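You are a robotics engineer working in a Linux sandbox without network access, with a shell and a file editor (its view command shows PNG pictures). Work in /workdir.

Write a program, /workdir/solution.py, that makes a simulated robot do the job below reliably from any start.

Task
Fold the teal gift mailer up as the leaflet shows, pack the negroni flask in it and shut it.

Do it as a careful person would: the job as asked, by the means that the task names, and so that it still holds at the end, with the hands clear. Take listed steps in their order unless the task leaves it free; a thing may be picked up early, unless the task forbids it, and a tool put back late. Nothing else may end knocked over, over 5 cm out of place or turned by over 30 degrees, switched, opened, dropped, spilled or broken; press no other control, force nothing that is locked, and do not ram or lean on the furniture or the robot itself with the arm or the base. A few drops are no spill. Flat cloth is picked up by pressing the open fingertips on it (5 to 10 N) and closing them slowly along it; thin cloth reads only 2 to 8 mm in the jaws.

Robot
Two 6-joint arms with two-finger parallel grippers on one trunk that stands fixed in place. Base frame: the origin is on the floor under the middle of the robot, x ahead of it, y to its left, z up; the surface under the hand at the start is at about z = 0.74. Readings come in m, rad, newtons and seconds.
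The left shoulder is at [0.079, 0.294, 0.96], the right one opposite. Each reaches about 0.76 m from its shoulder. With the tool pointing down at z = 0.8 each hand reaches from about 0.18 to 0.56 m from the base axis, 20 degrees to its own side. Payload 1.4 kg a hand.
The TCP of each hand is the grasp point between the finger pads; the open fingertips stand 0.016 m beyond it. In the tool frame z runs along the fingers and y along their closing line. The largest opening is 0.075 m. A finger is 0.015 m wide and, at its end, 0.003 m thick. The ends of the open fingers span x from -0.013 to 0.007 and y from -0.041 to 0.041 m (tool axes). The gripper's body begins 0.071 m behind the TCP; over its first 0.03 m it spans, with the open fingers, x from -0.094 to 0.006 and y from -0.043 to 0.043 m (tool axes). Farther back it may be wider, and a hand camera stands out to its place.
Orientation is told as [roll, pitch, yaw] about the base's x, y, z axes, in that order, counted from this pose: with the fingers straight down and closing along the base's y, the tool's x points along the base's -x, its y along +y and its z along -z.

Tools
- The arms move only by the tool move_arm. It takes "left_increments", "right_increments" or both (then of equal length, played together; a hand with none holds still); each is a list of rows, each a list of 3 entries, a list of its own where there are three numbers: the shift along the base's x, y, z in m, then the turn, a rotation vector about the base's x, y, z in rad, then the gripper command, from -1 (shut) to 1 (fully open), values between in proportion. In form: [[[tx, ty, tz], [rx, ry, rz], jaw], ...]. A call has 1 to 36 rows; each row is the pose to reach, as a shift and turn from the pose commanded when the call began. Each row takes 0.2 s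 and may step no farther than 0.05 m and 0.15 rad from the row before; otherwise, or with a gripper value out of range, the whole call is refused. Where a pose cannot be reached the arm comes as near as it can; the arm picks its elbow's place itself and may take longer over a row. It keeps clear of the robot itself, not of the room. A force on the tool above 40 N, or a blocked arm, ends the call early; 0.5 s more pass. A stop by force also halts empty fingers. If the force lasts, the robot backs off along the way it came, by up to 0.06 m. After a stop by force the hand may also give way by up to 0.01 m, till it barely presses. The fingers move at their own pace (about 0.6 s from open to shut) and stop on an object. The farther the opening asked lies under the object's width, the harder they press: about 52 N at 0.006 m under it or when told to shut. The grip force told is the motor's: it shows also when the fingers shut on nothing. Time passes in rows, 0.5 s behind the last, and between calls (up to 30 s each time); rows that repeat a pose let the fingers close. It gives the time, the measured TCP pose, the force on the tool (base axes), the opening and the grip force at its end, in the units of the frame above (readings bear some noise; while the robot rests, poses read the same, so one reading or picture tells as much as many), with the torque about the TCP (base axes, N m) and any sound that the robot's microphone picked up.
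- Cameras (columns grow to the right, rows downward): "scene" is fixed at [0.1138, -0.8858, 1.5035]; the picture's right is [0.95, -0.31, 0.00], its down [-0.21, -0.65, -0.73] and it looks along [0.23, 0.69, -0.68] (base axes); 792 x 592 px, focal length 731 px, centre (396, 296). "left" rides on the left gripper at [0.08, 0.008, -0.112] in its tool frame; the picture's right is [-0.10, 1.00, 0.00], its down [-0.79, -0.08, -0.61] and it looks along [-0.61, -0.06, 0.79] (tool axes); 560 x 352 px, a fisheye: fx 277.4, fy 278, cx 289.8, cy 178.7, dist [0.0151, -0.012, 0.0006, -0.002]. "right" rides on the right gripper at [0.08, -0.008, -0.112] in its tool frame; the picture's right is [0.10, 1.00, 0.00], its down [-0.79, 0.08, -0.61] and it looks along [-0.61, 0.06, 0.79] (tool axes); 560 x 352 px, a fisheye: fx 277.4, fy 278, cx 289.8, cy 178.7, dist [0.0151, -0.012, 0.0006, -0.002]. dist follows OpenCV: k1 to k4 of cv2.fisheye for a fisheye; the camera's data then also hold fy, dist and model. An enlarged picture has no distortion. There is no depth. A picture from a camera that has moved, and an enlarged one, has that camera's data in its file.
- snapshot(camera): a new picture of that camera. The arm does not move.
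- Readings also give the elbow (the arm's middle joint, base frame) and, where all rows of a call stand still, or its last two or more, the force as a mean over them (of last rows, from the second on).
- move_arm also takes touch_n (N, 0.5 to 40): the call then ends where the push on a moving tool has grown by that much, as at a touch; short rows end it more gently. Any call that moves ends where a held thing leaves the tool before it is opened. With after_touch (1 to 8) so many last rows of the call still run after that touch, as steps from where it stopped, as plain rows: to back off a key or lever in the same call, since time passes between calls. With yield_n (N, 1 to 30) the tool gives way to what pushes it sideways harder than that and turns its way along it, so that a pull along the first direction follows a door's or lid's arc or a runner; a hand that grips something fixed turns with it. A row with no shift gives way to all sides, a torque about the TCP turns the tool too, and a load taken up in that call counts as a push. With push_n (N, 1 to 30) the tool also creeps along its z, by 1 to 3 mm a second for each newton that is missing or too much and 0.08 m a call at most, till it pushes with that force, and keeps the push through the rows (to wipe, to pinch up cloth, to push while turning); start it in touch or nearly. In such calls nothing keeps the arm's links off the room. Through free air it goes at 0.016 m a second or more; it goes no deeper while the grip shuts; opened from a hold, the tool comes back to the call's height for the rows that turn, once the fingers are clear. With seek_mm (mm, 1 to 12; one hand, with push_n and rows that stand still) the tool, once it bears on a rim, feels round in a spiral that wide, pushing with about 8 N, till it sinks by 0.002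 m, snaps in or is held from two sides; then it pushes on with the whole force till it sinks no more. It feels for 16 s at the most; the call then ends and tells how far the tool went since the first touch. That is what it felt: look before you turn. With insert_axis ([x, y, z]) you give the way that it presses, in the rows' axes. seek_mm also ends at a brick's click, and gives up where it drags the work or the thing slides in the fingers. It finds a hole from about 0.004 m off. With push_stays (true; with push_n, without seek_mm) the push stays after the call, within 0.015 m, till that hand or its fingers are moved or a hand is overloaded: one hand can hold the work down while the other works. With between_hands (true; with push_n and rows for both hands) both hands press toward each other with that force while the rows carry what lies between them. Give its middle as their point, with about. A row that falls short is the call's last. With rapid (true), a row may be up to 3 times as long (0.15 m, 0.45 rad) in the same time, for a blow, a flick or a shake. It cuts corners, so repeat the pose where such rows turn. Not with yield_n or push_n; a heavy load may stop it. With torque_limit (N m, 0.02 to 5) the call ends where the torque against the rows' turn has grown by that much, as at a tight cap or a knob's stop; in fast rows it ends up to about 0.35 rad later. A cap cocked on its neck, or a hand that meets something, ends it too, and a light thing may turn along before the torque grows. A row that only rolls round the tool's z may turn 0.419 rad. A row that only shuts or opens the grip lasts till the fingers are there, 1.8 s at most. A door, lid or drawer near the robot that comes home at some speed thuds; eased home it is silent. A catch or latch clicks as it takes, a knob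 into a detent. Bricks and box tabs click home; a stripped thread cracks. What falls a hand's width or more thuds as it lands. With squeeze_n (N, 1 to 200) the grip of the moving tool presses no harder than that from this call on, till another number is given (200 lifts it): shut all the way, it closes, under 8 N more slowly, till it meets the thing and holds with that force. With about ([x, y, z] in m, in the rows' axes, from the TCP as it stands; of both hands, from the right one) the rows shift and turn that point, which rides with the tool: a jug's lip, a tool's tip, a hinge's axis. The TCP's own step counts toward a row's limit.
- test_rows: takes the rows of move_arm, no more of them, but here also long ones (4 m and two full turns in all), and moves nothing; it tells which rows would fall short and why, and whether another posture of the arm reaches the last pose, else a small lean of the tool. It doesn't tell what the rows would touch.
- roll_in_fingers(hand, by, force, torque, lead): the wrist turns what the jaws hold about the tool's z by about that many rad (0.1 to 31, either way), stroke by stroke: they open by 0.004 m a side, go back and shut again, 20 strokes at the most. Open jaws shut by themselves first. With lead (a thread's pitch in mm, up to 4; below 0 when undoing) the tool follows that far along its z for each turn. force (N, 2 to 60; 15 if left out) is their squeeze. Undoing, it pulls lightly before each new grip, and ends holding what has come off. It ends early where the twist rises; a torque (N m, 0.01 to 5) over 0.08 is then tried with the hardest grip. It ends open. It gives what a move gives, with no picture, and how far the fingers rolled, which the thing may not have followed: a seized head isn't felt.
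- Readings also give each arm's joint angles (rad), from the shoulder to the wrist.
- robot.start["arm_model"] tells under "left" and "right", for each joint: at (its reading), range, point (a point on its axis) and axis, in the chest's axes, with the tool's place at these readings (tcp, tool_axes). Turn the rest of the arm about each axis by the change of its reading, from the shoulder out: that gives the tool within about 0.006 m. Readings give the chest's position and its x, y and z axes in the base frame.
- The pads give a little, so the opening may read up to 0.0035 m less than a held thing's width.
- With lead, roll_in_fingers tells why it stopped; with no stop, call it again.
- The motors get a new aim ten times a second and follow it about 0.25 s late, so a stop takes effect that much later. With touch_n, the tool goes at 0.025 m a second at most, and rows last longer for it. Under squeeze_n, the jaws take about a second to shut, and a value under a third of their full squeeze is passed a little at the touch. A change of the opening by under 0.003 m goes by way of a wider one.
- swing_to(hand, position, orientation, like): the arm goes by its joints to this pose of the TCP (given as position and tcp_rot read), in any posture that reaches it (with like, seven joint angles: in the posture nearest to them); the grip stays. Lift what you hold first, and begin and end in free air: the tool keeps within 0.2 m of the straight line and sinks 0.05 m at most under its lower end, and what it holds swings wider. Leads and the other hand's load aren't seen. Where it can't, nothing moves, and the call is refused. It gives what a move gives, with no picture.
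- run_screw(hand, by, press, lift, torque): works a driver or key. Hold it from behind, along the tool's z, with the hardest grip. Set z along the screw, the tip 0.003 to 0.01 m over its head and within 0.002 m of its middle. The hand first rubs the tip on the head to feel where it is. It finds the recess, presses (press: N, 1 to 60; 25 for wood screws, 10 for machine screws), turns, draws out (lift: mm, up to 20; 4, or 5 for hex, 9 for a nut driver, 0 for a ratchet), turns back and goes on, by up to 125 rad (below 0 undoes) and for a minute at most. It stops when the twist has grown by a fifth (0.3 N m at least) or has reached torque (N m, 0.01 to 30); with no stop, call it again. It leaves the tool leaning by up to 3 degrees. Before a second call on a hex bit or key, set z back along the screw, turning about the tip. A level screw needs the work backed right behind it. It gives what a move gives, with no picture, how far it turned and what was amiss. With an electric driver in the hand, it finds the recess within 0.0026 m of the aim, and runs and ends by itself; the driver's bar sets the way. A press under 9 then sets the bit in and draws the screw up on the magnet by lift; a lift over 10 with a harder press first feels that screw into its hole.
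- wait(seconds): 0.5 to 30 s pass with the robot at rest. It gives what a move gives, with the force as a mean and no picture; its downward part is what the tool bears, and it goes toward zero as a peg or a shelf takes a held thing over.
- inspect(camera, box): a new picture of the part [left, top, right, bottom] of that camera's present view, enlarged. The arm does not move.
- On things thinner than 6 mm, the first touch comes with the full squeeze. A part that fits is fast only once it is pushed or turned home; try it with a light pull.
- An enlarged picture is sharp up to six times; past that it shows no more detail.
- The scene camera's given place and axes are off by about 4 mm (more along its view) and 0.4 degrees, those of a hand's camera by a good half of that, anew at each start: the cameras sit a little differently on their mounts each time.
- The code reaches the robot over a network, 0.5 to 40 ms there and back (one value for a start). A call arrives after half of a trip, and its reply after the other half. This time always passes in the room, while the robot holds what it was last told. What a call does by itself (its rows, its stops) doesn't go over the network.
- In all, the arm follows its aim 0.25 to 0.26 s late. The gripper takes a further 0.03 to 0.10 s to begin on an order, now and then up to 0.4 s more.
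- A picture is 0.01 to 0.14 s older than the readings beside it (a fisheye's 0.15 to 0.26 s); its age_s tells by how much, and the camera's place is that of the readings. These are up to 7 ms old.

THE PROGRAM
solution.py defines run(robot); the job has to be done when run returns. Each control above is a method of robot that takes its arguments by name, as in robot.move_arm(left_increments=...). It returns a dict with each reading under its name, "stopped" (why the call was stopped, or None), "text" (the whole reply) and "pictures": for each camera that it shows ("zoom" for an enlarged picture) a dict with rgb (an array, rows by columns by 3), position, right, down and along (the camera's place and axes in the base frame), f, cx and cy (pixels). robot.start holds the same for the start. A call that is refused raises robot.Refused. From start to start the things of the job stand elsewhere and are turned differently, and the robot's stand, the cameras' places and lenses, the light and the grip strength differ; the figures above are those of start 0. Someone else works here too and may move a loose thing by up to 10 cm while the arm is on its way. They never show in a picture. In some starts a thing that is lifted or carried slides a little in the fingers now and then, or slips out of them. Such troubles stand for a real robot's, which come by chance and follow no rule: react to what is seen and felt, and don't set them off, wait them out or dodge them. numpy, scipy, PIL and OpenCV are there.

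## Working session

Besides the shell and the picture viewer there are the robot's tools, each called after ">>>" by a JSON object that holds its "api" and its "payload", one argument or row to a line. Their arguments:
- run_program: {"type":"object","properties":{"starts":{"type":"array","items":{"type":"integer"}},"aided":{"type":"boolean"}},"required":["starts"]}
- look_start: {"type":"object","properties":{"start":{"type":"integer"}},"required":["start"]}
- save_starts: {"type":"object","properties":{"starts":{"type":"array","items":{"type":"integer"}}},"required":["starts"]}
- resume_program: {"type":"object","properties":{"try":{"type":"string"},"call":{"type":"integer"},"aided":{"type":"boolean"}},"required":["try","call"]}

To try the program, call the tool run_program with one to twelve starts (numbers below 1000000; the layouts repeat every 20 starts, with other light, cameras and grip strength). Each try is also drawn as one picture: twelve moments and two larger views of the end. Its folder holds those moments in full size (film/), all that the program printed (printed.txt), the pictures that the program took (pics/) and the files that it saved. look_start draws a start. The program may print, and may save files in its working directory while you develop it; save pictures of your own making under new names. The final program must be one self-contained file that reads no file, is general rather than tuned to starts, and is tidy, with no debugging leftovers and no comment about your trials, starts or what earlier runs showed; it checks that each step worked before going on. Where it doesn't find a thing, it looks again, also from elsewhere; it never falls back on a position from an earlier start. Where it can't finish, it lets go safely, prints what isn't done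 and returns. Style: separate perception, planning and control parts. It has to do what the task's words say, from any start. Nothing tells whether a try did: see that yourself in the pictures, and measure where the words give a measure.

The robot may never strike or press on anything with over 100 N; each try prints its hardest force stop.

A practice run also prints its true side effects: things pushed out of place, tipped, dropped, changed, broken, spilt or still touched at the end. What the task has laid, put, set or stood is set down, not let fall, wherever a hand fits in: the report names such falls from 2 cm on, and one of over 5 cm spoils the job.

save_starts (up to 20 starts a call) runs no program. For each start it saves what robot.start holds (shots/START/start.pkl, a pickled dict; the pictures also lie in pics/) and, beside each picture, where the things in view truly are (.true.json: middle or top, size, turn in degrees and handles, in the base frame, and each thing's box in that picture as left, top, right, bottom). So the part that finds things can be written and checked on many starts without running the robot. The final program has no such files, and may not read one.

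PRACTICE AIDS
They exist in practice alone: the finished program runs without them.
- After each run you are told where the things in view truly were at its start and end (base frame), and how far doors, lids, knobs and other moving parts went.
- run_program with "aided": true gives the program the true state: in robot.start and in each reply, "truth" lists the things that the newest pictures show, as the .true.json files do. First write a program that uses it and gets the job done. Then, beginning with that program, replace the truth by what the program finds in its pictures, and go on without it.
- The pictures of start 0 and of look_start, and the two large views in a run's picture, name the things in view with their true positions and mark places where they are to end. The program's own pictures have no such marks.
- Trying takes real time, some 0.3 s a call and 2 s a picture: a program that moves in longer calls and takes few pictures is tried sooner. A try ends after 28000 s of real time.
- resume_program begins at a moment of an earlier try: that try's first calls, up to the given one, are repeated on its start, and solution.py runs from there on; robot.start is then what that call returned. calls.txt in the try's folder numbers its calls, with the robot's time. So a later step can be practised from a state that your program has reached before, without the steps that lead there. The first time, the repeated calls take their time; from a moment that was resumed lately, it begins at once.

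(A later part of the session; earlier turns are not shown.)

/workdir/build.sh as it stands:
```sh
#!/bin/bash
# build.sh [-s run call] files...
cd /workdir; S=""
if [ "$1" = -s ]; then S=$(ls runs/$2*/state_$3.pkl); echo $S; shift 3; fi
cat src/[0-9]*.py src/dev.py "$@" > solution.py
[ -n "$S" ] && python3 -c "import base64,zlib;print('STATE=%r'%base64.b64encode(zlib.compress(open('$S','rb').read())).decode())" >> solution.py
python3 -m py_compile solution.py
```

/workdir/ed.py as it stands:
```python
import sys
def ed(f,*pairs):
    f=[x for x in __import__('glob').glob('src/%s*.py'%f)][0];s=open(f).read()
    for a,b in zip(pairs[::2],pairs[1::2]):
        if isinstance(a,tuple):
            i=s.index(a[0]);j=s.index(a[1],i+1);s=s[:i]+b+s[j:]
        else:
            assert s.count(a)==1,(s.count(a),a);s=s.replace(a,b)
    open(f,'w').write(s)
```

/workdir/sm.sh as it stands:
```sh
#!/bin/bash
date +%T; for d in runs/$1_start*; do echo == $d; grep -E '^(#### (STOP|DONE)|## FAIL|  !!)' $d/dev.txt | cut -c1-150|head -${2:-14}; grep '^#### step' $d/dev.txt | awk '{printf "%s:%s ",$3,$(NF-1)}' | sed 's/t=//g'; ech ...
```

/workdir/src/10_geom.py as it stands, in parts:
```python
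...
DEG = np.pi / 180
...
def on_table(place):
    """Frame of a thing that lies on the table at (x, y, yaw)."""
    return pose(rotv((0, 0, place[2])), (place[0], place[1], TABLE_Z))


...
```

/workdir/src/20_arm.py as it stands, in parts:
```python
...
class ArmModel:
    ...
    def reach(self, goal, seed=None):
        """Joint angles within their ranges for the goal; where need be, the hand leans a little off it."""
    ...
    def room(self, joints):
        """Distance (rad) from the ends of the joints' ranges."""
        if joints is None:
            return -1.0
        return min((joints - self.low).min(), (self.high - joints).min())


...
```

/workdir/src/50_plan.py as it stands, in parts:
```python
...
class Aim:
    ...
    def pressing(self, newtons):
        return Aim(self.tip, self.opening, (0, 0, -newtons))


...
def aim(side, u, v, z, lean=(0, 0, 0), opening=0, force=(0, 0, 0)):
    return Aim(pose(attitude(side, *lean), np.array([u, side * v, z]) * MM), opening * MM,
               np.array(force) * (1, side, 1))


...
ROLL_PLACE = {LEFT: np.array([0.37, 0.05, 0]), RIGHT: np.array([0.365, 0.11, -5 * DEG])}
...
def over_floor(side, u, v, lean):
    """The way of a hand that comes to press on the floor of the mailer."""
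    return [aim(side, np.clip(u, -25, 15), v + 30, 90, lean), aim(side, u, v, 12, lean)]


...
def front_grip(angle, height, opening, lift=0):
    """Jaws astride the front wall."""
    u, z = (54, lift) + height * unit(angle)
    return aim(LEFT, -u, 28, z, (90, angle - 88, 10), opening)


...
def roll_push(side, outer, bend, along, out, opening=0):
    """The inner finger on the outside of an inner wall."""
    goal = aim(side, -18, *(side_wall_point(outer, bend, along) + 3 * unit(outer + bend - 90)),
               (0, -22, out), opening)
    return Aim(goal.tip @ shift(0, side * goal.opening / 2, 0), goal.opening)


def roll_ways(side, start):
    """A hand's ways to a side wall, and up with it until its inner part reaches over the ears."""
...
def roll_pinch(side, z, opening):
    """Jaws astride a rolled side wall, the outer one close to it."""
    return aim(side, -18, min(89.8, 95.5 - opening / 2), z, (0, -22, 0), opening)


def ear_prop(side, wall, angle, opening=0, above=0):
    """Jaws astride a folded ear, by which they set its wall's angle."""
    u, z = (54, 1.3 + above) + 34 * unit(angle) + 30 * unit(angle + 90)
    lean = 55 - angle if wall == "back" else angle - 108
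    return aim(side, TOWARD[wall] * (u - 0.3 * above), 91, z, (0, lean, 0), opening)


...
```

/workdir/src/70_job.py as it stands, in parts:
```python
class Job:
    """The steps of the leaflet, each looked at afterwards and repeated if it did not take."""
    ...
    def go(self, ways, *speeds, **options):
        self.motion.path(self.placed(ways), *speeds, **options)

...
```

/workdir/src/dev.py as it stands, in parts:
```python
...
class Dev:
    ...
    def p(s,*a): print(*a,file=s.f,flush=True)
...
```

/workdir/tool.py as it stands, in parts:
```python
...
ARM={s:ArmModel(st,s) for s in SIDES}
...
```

```bash
cd /workdir; cat runs/082_start0/dev.txt | sed 's/|.*//' | cut -c1-130 | head -50
```

```text
#### step 9 roll the left wall over t=424 real=0
270 roll_side  r[23,91,32] e[-1,0,-3] F[-3,-1,8] o2.2 
271 pinch_side>push  l[-16,80,20] e[2,0,0] F[-2,1,2] o32.2 
272 pinch_side>push  l[-19,77,9] e[-1,0,-1] F[1,0,2] o38.1 
273 pinch_side  l[-18,88,10] e[0,-2,-0] F[4,-3,-4] o8.7 
>> pinch [78.6, 88.7, 90.5, 57.0, 122.4]
274 roll_side  l[-17,89,10] e[1,-1,-0] F[2,-1,-4] o8.7 
275 prop>let_go  r[10,89,90] e[2,-2,0] F[1,-1,-2] o39.5 
276 prop  r[-30,91,41] e[0,-0,1] F[-1,-1,1] o2.2 
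277 prop  r[-20,89,36] e[2,-2,2] F[-5,-2,16] o2.2 
>> prop [80.8, 88.7, 90.5, 58.6, 120.8]
278 prop>let_go  r[-37,90,91] e[1,-1,1] F[0,0,-3] o40.0 
279 prop  r[25,89,36] e[-1,-2,-1] F[-0,1,3] o2.0 
280 prop  r[21,87,34] e[-1,-4,-1] F[2,3,8] o2.0 
>> prop [81.0, 89.0, 90.4, 59.4, 120.1]
281 roll_side  l[-22,91,39] e[-4,2,-1] F[1,1,-9] o12.6 
>> up [81.0, 91.6, 90.4, 56.8, 119.5]
282 roll_side  l[-22,99,37] e[-4,10,-3] F[5,-3,-10] o9.0 
>> shut [81.1, 91.6, 90.4, 59.5, 120.0]
283 roll_side  l[-20,98,39] e[-2,8,-1] F[-0,1,-7] o10.1 
>> light [81.1, 91.6, 90.4, 59.2, 119.7]
284 roll_side  l[-28,94,23] e[-10,5,-11] F[2,-0,2] o9.5 
>> ('wipe', 40, 10) [81.1, 91.6, 90.4, 60.1, 119.4]
285 roll_side  l[-18,92,40] e[-0,3,0] F[-1,0,-4] o10.1 
>> up [81.2, 91.5, 90.4, 55.1, 121.1]
286 roll_side  l[-19,94,40] e[-1,4,0] F[0,-1,-5] o8.4 
>> shut [81.2, 91.6, 90.5, 56.9, 122.3]
287 roll_side  l[-20,93,39] e[-2,4,-1] F[2,-1,-4] o8.7 
>> light [81.2, 91.6, 90.5, 57.5, 121.2]
288 roll_side  l[-26,94,25] e[-8,4,-9] F[-3,1,21] o8.7 
>> ('wipe', 40, 14) [81.2, 91.4, 90.4, 60.7, 118.9]
289 roll_side  l[-21,91,30] e[-3,1,-0] F[1,-1,-5] o9.8 
>> up [81.3, 91.5, 90.4, 57.4, 120.1]
290 roll_side  l[-20,92,30] e[-2,2,-0] F[-2,1,0] o8.1 
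>> shut [81.3, 91.5, 90.5, 58.1, 121.3]
291 roll_side  l[-20,91,30] e[-2,2,-0] F[-1,0,-1] o8.7 
>> light [81.3, 91.5, 90.5, 58.8, 120.6]
292 roll_side  l[-23,94,18] e[-5,4,-6] F[-2,-0,24] o9.0 
>> ('wipe', 30, 14) [81.3, 91.5, 90.4, 61.1, 118.5]
== checkpoint 292
#### DONE t=466 real=102
```

```bash
cd /workdir && cat > /tmp/x1.py <<'E'
STOP=11;Job.TRIES=2
def st(t): D.p('>>',t,[D.fresh.get(k) for k in ('front','back',('outer',1),('top',1),('inner',1))])
def latch(self,side,f=Job.latch_side):
    st('pinch')
    for z,S in ((10,8),(32,12))[:(side>0)*2]:
        if z>10:
            self.go({side: [roll_pinch(side, h, 13) for h in [5]*3+[z]]}, 0.03, squeeze_n=200);st('up')
            self.go({side: [roll_pinch(side, z, 0)] * 2});st('shut')
        self.go({side: [roll_pinch(side, z, 0)] * 5}, squeeze_n=S);st('light')
        self.go({side: [roll_pinch(side, z-d, 0).pressing(sh*S) for d,sh in ((1,1),(3,1.6),(5,1.9),(5,1.9))]}, 0.01);st(('wipe',z,S))
    f(self,side)
Job.latch_side=latch
E
./build.sh -s 078_start0 225 src/z.py /tmp/x1.py
```

```text
runs/078_start0/state_225.pkl
```

>>> {"api": "resume_program", "payload": {
  "try": "078_start0",
  "call": 225,
  "aided": true
}}

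```text
start 0: the program ran to its end; ended at 547 s after 119 calls; force stops 1, the hardest at 40 N; side effects: none; picture: runs/083_start0/film.png
truly, at the start (base frame, m): teal gift mailer middle [0.29, -0.026, 0.741], turned -94.0 degrees; negroni flask middle [0.45, 0.341, 0.753], turned 97.0 degrees; teal gift mailer inside top [0.294, -0.026, 0.743], turned -94.0 degrees; teal gift mailer left inner wall middle [0.303, 0.156, 0.741], turned to 0.0 degrees (shut 90.0, open 0.0); teal gift mailer left wall top middle [0.301, 0.126, 0.741], turned to 0.0 degrees (shut 90.0, open 0.0); teal gift mailer left outer wall middle [0.299, 0.095, 0.741], turned to -0.0 degrees (shut 90.0, open 0.0); teal gift mailer left back ear middle [0.378, 0.082, 0.741], turned to 0.0 degrees (shut 90.0, open 0.0); teal gift mailer right outer wall middle [0.282, -0.146, 0.741], turned to -0.0 degrees (shut 90.0, open 0.0); teal gift mailer right front ear middle [0.203, -0.133, 0.741], turned to -0.0 degrees (shut 90.0, open 0.0); teal gift mailer front wall middle [0.209, -0.02, 0.741], turned to 0.0 degrees (shut 90.0, open 0.0); teal gift mailer left front ear middle [0.218, 0.093, 0.741], turned to -0.0 degrees (shut 90.0, open 0.0); teal gift mailer right wall top middle [0.28, -0.177, 0.741], turned to 0.0 degrees (shut 90.0, open 0.0); teal gift mailer left lid wing middle [0.459, 0.065, 0.741], turned to 0.0 degrees (shut 90.0, open 0.0); teal gift mailer right back ear middle [0.363, -0.144, 0.741], turned to 0.0 degrees (shut 90.0, open 0.0); teal gift mailer back wall middle [0.372, -0.031, 0.741], turned to -0.0 degrees (shut 90.0, open 0.0); teal gift mailer right inner wall middle [0.278, -0.207, 0.741], turned to 0.0 degrees (shut 90.0, open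 0.0)
truly, at the end (base frame, m): teal gift mailer middle [0.375, 0.105, 0.741], turned -95.0 degrees; negroni flask middle [0.289, 0.443, 0.753], turned 90.0 degrees; teal gift mailer inside top [0.379, 0.105, 0.743], turned -95.0 degrees; teal gift mailer right wall top middle [0.368, 0.015, 0.797], turned to 87.1 degrees (shut 90.0, open 0.0); teal gift mailer left wall top middle [0.383, 0.195, 0.797], turned to 84.1 degrees (shut 90.0, open 0.0); teal gift mailer right front ear middle [0.336, 0.018, 0.769], turned to 89.4 degrees (shut 90.0, open 0.0); teal gift mailer left front ear middle [0.351, 0.198, 0.769], turned to 89.4 degrees (shut 90.0, open 0.0); teal gift mailer right outer wall middle [0.367, 0.012, 0.769], turned to 89.5 degrees (shut 90.0, open 0.0); teal gift mailer right lid wing middle [0.426, -0.001, 0.85], turned to 1.0 degrees (shut 90.0, open 0.0); teal gift mailer left lid wing middle [0.443, 0.202, 0.85], turned to 0.6 degrees (shut 90.0, open 0.0); teal gift mailer right inner wall middle [0.368, 0.019, 0.77], turned to 92.6 degrees (shut 90.0, open 0.0); teal gift mailer left outer wall middle [0.383, 0.199, 0.769], turned to 89.5 degrees (shut 90.0, open 0.0); teal gift mailer left inner wall middle [0.383, 0.191, 0.77], turned to 95.1 degrees (shut 90.0, open 0.0); teal gift mailer left back ear middle [0.415, 0.192, 0.769], turned to 89.4 degrees (shut 90.0, open 0.0); teal gift mailer front wall middle [0.32, 0.11, 0.769], turned to 86.9 degrees (shut 90.0, open 0.0); teal gift mailer lid middle [0.435, 0.1, 0.849], turned to 0.3 degrees (shut 90.0, open 0.0)
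truly, parts that move: teal gift mailer left inner wall turns from 90 (shut) to 0 (open) degrees: 0 at the start, 0 to 111.6 on the way, 95.1 at the end; teal gift mailer left wall top turns from 90 (shut) to 0 (open) degrees: 0 at the start, 0 to 95.4 on the way, 84.1 at the end; teal gift mailer left outer wall turns from 90 (shut) to 0 (open) degrees: -0 at the start, -0 to 90 on the way, 89.5 at the end; teal gift mailer left back ear turns from 90 (shut) to 0 (open) degrees: 0 at the start, 0 to 93.7 on the way, 89.4 at the end; teal gift mailer right outer wall turns from 90 (shut) to 0 (open) degrees: -0 at the start, -0 to 90.4 on the way, 89.5 at the end; teal gift mailer right front ear turns from 90 (shut) to 0 (open) degrees: -0 at the start, -0 to 89.8 on the way, 89.4 at the end; teal gift mailer front wall turns from 90 (shut) to 0 (open) degrees: 0 at the start, 0 to 92.1 on the way, 86.9 at the end; teal gift mailer left front ear turns from 90 (shut) to 0 (open) degrees: -0 at the start, -0 to 89.8 on the way, 89.4 at the end
```

```bash
cd /workdir; grep -v -E 'swing|feel_down|pry' runs/083_start0/dev.txt | cut -c1-150 | sed -n '9,62p'; ./sm.sh 083
```

```text
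##   true (-5,1,-0.3) Linner=0.6 Ltop=23 Rfear=80 Lfear=75 Rwing=1.1
249 roll_over  l[-21,221,7] e[-3,-0,-1] F[-0,-0,2] o0.0 |  (384,48,-1.0) 
250 roll_over>push  l[-17,193,7] e[1,-1,0] F[0,1,-3] o0.0 |  (384,48,-1.0) 
251 roll_over>push  l[-15,188,27] e[3,1,-1] F[2,3,-3] o0.0 | Linner=3.1 Ltop=29 Louter=6.4 (384,48,-1.0) 
252 roll_over>push  l[-17,169,60] e[1,1,-0] F[2,3,-2] o0.0 | Linner=6.4 Ltop=39 Louter=19 (384,48,-1.0) 
253 roll_over>push  l[-18,130,90] e[-0,-1,1] F[-0,1,-2] o0.0 | Linner=9.0 Ltop=45 front=81 Louter=44 (384,48,-1.0) 
254 roll_over>push  l[-18,105,92] e[-0,-3,2] F[1,1,-2] o18.5 | front=78 Lfear=82 Louter=66 back=73 Lbear=80 (384,48,-1.0) 
255 roll_over>push  l[-17,85,86] e[0,-4,1] F[-3,1,2] o36.4 | Lfear=88 Louter=84 Lbear=87 (384,48,-1.0) 
256 roll_over>push  l[-17,78,69] e[0,-1,1] F[-3,1,2] o52.4 | Linner=19 Ltop=59 Lfear=90 Louter=88 Lbear=94 (384,48,-1.0) 
257 roll_over>push  l[-18,77,53] e[0,1,1] F[-3,1,3] o50.4 | Linner=46 Lbear=91 (384,48,-1.0) 
258 roll_over>prop>let_go  r[-28,47,91] e[2,-1,1] F[0,-0,-2] o0.0 | Louter=86 (384,48,-1.0) 
259 roll_over>prop  r[-29,90,41] e[2,-1,0] F[-2,-2,1] o2.0 | Rfear=89 Linner=48 Lbear=88 (384,48,-1.0) 
260 roll_over>prop  r[-17,92,31] e[3,1,-0] F[-4,-1,12] o2.2 | front=92 (386,48,0.0) 
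261 roll_over>prop>let_go  r[-33,91,91] e[2,-0,1] F[0,1,-1] o40.0 | Rfear=80 front=85 (386,48,0.0) 
262 roll_over>prop  r[34,91,42] e[-0,-0,-0] F[-3,-2,1] o2.0 | Rbear=90 (387,48,0.0) 
263 roll_over>prop  r[21,90,32] e[-2,-1,-2] F[0,2,4] o2.0 | Ltop=62 back=91 (387,48,0.0) 
264 roll_over>push  l[-18,80,40] e[0,1,-0] F[-1,0,3] o40.3 | Ltop=80 (387,48,0.0) 
265 roll_over>push  l[-18,82,31] e[0,-0,-1] F[-0,-0,5] o29.7 | Ltop=93 Linner=51 Louter=90 (387,48,0.0) 
266 pinch_side>push  l[-19,79,19] e[-1,-0,-1] F[1,-0,3] o31.9 | Linner=56 (387,48,0.0) 
267 pinch_side>push  l[-19,79,10] e[-1,3,-0] F[-2,1,2] o38.1 | Ltop=95 (387,48,0.0) 
268 pinch_side  l[-17,88,10] e[1,-2,-0] F[4,-4,-1] o8.4 | Linner=112 Ltop=68 (388,44,0.0) 
>> pinch [85.1, 90.9, 90.0, 68.5, 111.6]
269 latch  l[-17,88,10] e[1,-2,-0] F[0,-0,0] o9.0 |  (388,45,0.0) 
>> light [85.1, 90.9, 90.0, 68.5, 111.5]
  !! 270 move_arm ['heard: click, click']
270 latch  l[-18,90,2] e[0,-0,-3] F[-6,0,24] o9.5 | Linner=99 Ltop=82 (388,45,0.0) 
>> ('wipe', 10, 8) [85.0, 90.8, 89.8, 81.8, 98.7]
271 latch  l[-16,90,32] e[2,1,-0] F[1,-0,-2] o12.6 |  (388,46,-1.0) 
>> up [85.0, 90.9, 89.5, 81.4, 97.7]
272 latch  l[-18,90,32] e[0,0,-0] F[3,-2,-0] o8.7 |  (388,47,-1.0) 
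>> shut [85.0, 91.1, 89.6, 81.5, 98.9]
273 latch  l[-18,90,32] e[0,-0,-0] F[0,-0,-1] o9.2 |  (388,47,-1.0) 
>> light [85.0, 91.1, 89.6, 81.5, 98.9]
274 latch  l[-19,91,21] e[-1,1,-6] F[-2,-2,22] o9.5 |  (388,47,-1.0) 
>> ('wipe', 32, 12) [85.0, 90.8, 89.7, 82.6, 97.8]
275 latch>latch_side  l[-17,89,12] e[1,-1,2] F[-2,2,14] o9.2 | Linner=97 Ltop=84 (388,46,-1.0) 
276 latch>latch_side  l[-17,90,2] e[1,-0,-3] F[-2,0,19] o9.5 |  (388,46,-1.0) 
277 latch>latch_side  l[-16,89,3] e[2,-1,-1] F[-1,2,9] o9.5 |  (388,46,-1.0) 
278 latch>latch_side  l[-32,89,92] e[3,-1,2] F[0,1,-2] o59.9 |  (388,46,-1.0) 
279 let_go  r[8,88,89] e[0,-3,-1] F[1,0,-2] o40.0 | Rbear=79 (388,46,-1.0) 
280 roll_side  l[-18,86,86] e[0,-2,1] F[0,-0,-2] o0.0 |  (388,46,-1.0) 
## 283 fit (383,47,-0.8) front=84 back=90 Lfear=89 Lbear=89 Louter=88 Ltop=86 Linner=93 Rfear=76 Rbear=78 a=0.90 2s
##   true (-5,1,0.2) Rfear=79
== checkpoint 283
#### step 10 roll the right wall over t=448 real=137
285 carry  l[-59,29,20] e[-2,1,-4] F[0,-0,1] o2.2 |  (385,46,0.0) 
286 carry  l[-53,24,85] e[1,-4,-0] F[-1,-0,-3] o30.2 | front=88 (373,105,-5.0) 
## 289 fit (367,107,-4.7) front=87 back=90 Lfear=89 Lbear=89 Louter=86 Ltop=86 Linner=93 Rfear=77 Rbear=80 Rtop=3.4 a=0.87 1s
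##   true (-6,2,0.3) Louter=90
290 roll_over>travel  r[-25,200,111] e[0,-0,1] F[3,2,-0] o29.7 l[-22,51,9] e[-7,1,-3] F[0,1,1] o0.0 |  (373,105,-5.0) 
293 roll_over>hold>bear  l[-18,50,1] e[-2,1,-2] F[-3,3,28] o0.0 |  (373,105,-5.0) 
## 304 fit (369,108,-5.1) front=87 back=89 Lfear=89 Lbear=89 Louter=87 Ltop=86 Linner=93 Rfear=77 Rbear=78 Rtop=14 Rinner=12 a=0.89 0s
##   true (-4,3,-0.1) Rtop=23 Rinner=0.6
  !! 305 move_arm ['stopped in row 9 (right hand): the force on the tool passed its limit at 40 N (the readings are from after the stop); the commande
16:08:01
== runs/083_start0
  !! 270 move_arm ['heard: click, click']
  !! 305 move_arm ['stopped in row 9 (right hand): the force on the tool passed its limit at 40 N (the readings are from after the stop); the commande
## FAIL 305 roll_side>roll_over an arm was stopped on its way
  !! 307 move_arm ["right hand out of reach, approached as far as the arm can: row 2 (row 2: the arm would meet the robot's body; short by 0.003 m and
## FAIL 307 roll_side>retreat an arm was stopped on its way
  !! 337 move_arm ['heard: click, click']
#### DONE t=547 real=272
9:357 10:448 
```

```bash
cd /workdir && awk '/^## 304/{p=1} p' runs/083_start0/dev.txt | grep -v -E 'feel_down' | cut -c1-170 | sed -n '4,50p'
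```

```text
## FAIL 305 roll_side>roll_over an arm was stopped on its way
305 roll_over  r[-30,227,4] e[0,-0,0] F[1,0,-4] o0.0 |  (373,105,-5.0) 
306 retreat  l[-37,56,98] e[1,-1,-2] F[-0,0,-2] o12.0 |  (374,106,-5.0) 
  !! 307 move_arm ["right hand out of reach, approached as far as the arm can: row 2 (row 2: the arm would meet the robot's body; short by 0.003 m and 0.0 rad)"]
## FAIL 307 roll_side>retreat an arm was stopped on its way
307 retreat  r[-35,237,11] e[0,-0,0] F[1,2,-3] o12.0 |  (374,106,-5.0) 
308 retreat  r[-30,228,34] e[1,0,1] F[-0,-0,-2] o12.0 |  (374,106,-5.0) 
309 survey>swing>swing  l[-80,140,133] e[-0,0,-2] F[0,0,-2] o75.0 r[-82,141,133] e[-2,1,-2] F[1,-0,-1] o75.0 |  (374,106,-5.0) 
## 311 fit (369,108,-5.0) front=87 back=90 Lfear=89 Lbear=89 Louter=86 Ltop=86 Linner=93 Rfear=78 Rbear=79 Rtop=15 Rinner=12 a=0.86 2s
##   true (-5,2,-0.0) Louter=90 Rtop=23 Rinner=0.6
312 carry>swing>swing  l[-58,29,82] e[1,1,-3] F[-2,2,0] o36.1 r[-72,257,149] e[-2,2,-1] F[2,1,0] o75.0 |  (374,106,-5.0) 
313 carry  l[-56,29,21] e[-1,1,-3] F[-2,2,4] o2.2 |  (373,106,-5.0) 
314 carry  l[-55,27,84] e[-1,-1,-1] F[-0,0,-2] o30.2 |  (375,106,-5.0) 
315 carry>survey>swing>swing  l[-83,141,133] e[-3,1,-2] F[3,-1,0] o75.0 r[-81,141,134] e[-1,1,-1] F[-1,-2,0] o75.0 |  (375,106,-5.0) 
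## 317 fit (370,109,-4.9) front=88 back=90 Lfear=89 Lbear=89 Louter=85 Ltop=86 Linner=92 Rfear=78 Rbear=80 Rtop=15 Rinner=13 a=0.86 1s
##   true (-5,3,0.1) Louter=90 Rtop=23 Rinner=0.6
318 roll_over>travel  r[-27,202,110] e[-2,2,-0] F[3,2,-0] o30.0 l[-21,52,9] e[-6,2,-3] F[0,-0,2] o0.0 |  (375,106,-5.0) 
321 roll_over>hold>bear  l[-21,52,-2] e[-3,2,-4] F[-4,4,29] o0.0 |  (375,106,-5.0) 
322 roll_over  r[-25,228,3] e[-7,7,-5] F[0,0,1] o0.0 |  (375,106,-5.0) 
323 roll_over>push  r[-16,192,8] e[2,-1,2] F[-0,-2,3] o0.0 | Rtop=27 (375,106,-5.0) 
324 roll_over>push  r[-15,185,31] e[3,-2,2] F[0,-1,-4] o0.0 | Rinner=3.8 Rtop=32 Router=7.6 (375,106,-5.0) 
325 roll_over>push  r[-16,167,61] e[2,-2,1] F[0,-2,-4] o0.0 | Rinner=6.7 Rtop=40 Router=20 (375,106,-5.0) 
326 roll_over>push  r[-19,131,89] e[-1,0,1] F[0,-1,-1] o0.0 | Rtop=44 Rfear=84 Router=45 back=88 Rbear=84 (375,106,-5.0) 
327 roll_over>push  r[-18,107,92] e[-1,-1,2] F[-2,-3,1] o17.9 | Rfear=87 Router=68 Rbear=87 (375,106,-5.0) 
328 roll_over>push  r[-17,82,88] e[0,-6,2] F[-1,-3,3] o36.1 | Rtop=40 Rfear=90 Router=90 Rbear=90 (375,106,-5.0) 
329 roll_over>push  r[-18,78,68] e[-0,-2,0] F[-2,-3,3] o51.8 | Rinner=11 Rtop=68 (375,106,-5.0) 
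330 roll_over>push  r[-19,78,52] e[-1,1,-0] F[-1,-3,2] o49.8 | Rtop=97 Router=87 (375,106,-5.0) 
331 roll_over>push  r[-17,80,40] e[1,1,0] F[1,1,5] o39.8 | Rinner=29 (375,106,-5.0) 
332 roll_over>push  r[-17,81,32] e[1,-1,1] F[-1,0,4] o32.2 | Rtop=99 Rinner=42 Router=90 (375,106,-5.0) 
333 pinch_side>push  r[-18,79,20] e[0,-0,-0] F[1,0,4] o32.2 | Rinner=52 (375,106,-5.0) 
334 pinch_side>push  r[-18,76,9] e[0,-0,-1] F[-2,-2,2] o38.1 |  (375,106,-5.0) 
335 pinch_side  r[-16,91,10] e[2,1,-0] F[3,2,-0] o8.4 | Rinner=110 Rtop=70 (375,106,-5.0) 
>> pinch [86.9, 86.9, 89.5, 84.1, 95.1]
336 latch>latch_side  r[-17,90,9] e[1,0,-1] F[2,3,1] o9.0 |  (375,106,-5.0) 
  !! 337 move_arm ['heard: click, click']
337 latch>latch_side  r[-19,93,2] e[-1,3,-3] F[-1,-1,25] o9.2 | Rinner=99 Rtop=82 (375,106,-5.0) 
338 latch>latch_side  r[-18,91,5] e[0,1,1] F[-3,-4,17] o9.2 |  (375,106,-5.0) 
339 latch>latch_side  r[-34,91,89] e[1,1,-1] F[1,-0,-2] o60.2 |  (375,106,-5.0) 
340 let_go  l[-30,48,90] e[2,-1,-0] F[0,-0,-1] o0.0 |  (375,106,-5.0) 
341 roll_side  r[-19,90,84] e[-1,2,-1] F[1,-0,-2] o0.0 | Rtop=87 Rinner=93 (375,105,-5.0) 
342 survey>swing>swing  l[-79,141,134] e[1,1,-1] F[-0,-1,-3] o74.5 r[-80,142,134] e[-0,2,-1] F[2,4,0] o75.0 |  (375,105,-5.0) 
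## 344 fit (371,107,-5.1) front=85 back=86 Lfear=89 Lbear=89 Louter=85 Ltop=85 Linner=92 Rfear=89 Rbear=89 Router=87 Rtop=86 Rinner=93 a=0.85 2s
##   true (-4,2,-0.1) Linner=95 Louter=90
== checkpoint 344
#### DONE t=547 real=272
```

```bash
cd /workdir && grep -h -E ' r\[-[0-9]+,2[12][0-9],[0-9]\]' -B1 runs/07*/dev.txt | cut -c1-130; grep -E '^(29[4-9]|30[0-3]) ' runs/083_start0/dev.txt | cut -c1-140; ./build.sh; cat > /tmp/q.py <<'E'
from tool import *
for pl in (ROLL_PLACE[-1],[.38,.11,-5*DEG],[.38,.11,0],[.38,.12,3*DEG]):
  B=on_table(pl)
  print(pl,[(round(q[2]/DEG),round(ARM[-1].room(q)/DEG)) for a in sum(roll_ways(-1,0),[])+[roll_pinch(-1,10,0),aim(-1,-18,88,85,(0,-22,5))] for q in [ARM[-1].reach(B@a.tip)]])
  print([(round(q[2]/DEG),round(ARM[1].room(q)/DEG)) for a in over_floor(1,-15,50,(0,-23,9))+[front_grip(90,24,0),ear_prop(1,'front',79),ear_prop(1,'back',92)] for q in [ARM[1].reach(B@a.tip)]])
E
PYTHONPATH=. python3 /tmp/q.py
```

```text
322 raise_side>travel  r[-20,232,46] e[-2,2,-4] F[-0,1,2] o0.0 |  (366,103,-5.0) 
323 raise_side  r[-23,223,4] e[-5,2,-4] F[1,0,1] o0.0 |  (366,103,-5.0) 
--
305 raise_side>travel  r[-23,234,45] e[-5,4,-5] F[0,1,2] o0.0 |  (369,103,-5.0) 
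306 raise_side  r[-24,224,5] e[-6,3,-3] F[-0,1,1] o0.0 |  (369,103,-5.0) 
294 roll_over>pry_side_up>travel  r[-2,205,45] e[1,-0,1] F[-2,-1,0] o29.7 |  (373,105,-5.0) 
295 roll_over>pry_side_up>pry  r[-4,201,10] e[-2,2,0] F[-3,-2,0] o29.7 |  (373,105,-5.0) 
296 roll_over>pry_side_up>pry>feel_down  r[-3,200,5] e[-1,1,0] F[-2,-2,2] o29.7 |  (373,105,-5.0) 
297 roll_over>pry_side_up>pry>feel_down  r[-2,199,4] e[-0,0,2] F[1,0,8] o29.7 |  (373,105,-5.0) 
298 roll_over>pry_side_up>pry  r[-2,191,5] e[1,-0,2] F[-0,-9,6] o30.5 |  (373,105,-5.0) 
299 roll_over>pry_side_up>pry  r[-3,181,42] e[-0,5,-4] F[3,-6,-1] o30.2 | Rinner=15 Rtop=16 Router=5.4 (373,105,-5.0) 
300 roll_over>pry_side_up  r[-5,158,58] e[-2,9,-4] F[2,-1,-0] o30.0 | Rtop=48 (373,105,-5.0) 
302 roll_over>pry_side_up  r[-2,198,57] e[0,0,0] F[2,1,-1] o29.7 | Rinner=0.6 Rtop=23 Router=-0.0 (373,105,-5.0) 
303 roll_over>pry_side_up>survey>swing>swing  r[-82,138,134] e[-2,-2,-1] F[2,0,-2] o74.5 |  (373,105,-5.0) Traceback (most recent call last):
  File "/tmp/q.py", line 1, in <module>
    from tool import *
  File "/workdir/tool.py", line 2, in <module>
    for _f in sorted(glob.glob('src/[1-6]*.py')): exec(open(_f).read())
                                                  ~~~~^^^^^^^^^^^^^^^^^
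  File "<string>", line 5, in <module>
ModuleNotFoundError: No module named 'cv2'
```

```bash
cd /workdir && echo $PYTHONPATH; python3 - < /tmp/q.py
```

```text
[ 0.4  0.1 -0.1] [(151, 11), (154, 8), (152, 10), (152, 10), (148, 14), (136, 26), (125, 37), (111, 51), (100, 58), (93, 52), (100, 61), (100, 54)]
[(134, 28), (138, 24), (125, 37), (147, 15), (144, 18)]
[0.38, 0.11, -0.08726646259971647] [(147, 15), (150, 12), (148, 14), (148, 14), (145, 17), (133, 29), (122, 40), (108, 54), (98, 57), (90, 51), (97, 60), (97, 54)]
[(130, 32), (135, 27), (121, 41), (144, 18), (140, 22)]
[0.38, 0.11, 0] [(139, 23), (142, 20), (141, 21), (141, 21), (139, 23), (129, 33), (119, 43), (107, 55), (98, 59), (91, 53), (97, 62), (97, 55)]
[(132, 30), (136, 26), (121, 41), (144, 18), (141, 21)]
[0.38, 0.12, 0.05235987755982989] [(134, 28), (137, 25), (136, 26), (136, 26), (134, 28), (125, 37), (116, 46), (104, 58), (95, 58), (88, 53), (94, 62), (94, 55)]
[(134, 28), (138, 24), (123, 39), (146, 16), (143, 19)]
```

```bash
cd /workdir && cat > /tmp/e.py <<'E'
from ed import ed
ed('50','RIGHT: np.array([0.365, 0.11, -5 * DEG])','RIGHT: np.array([0.375, 0.11, 0])',
'''    keys = ((0, 11, 38, 45), (8, 24, 37, 45), (25, 36, 37, 42), (52, 40, 37, 34), (70, 45, 36, 25, 18),
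            (86,''','''    keys = ((0, 9, 66, 45), (0, 13, 38, 45), (8, 24, 37, 45), (25, 36, 37, 42), (52, 40, 37, 34),
            (70, 45, 36, 25, 18), (86,''','roll_push(side, 0, 8, 66, 45)]','aim(side, -18, 226, 20, (0, -22, 45))]','keys[3:]','keys[4:]')
E
python3 /tmp/e.py; ./build.sh && timeout 500 python3 dry.py 0 2>&1 | cut -c1-210 | sed -n '/^9 /,/^12 /p'; echo 'Job.TRIES=3' > /tmp/stop.py; ./build.sh src/z.py /tmp/stop.py
```

```text
9 roll the left wall over 131 239
  157 self.motion.path({side: [Aim(shift(x, 0, z) @ now.tip, openi [(((wrist, 0), (wrist, 0)), 32)]
10 roll the right wall over 186 326
  191 self.travel({side: [aim(side, -25, 200, 110, (0, -16, 15), 3 [(((1, (finger, 1, 2)), (wing, 1)), 3), (((1, (finger, 1, 2)), lid), 3)]
  215 self.push({side: [roll_pinch(side, 20, 32), roll_pinch(side, [(((wrist, 0), (wrist, 0)), 32)]
11 pack the flask 235 402
  take pitch 0 roll 0
12 fold the lid's right wing 251 434
```

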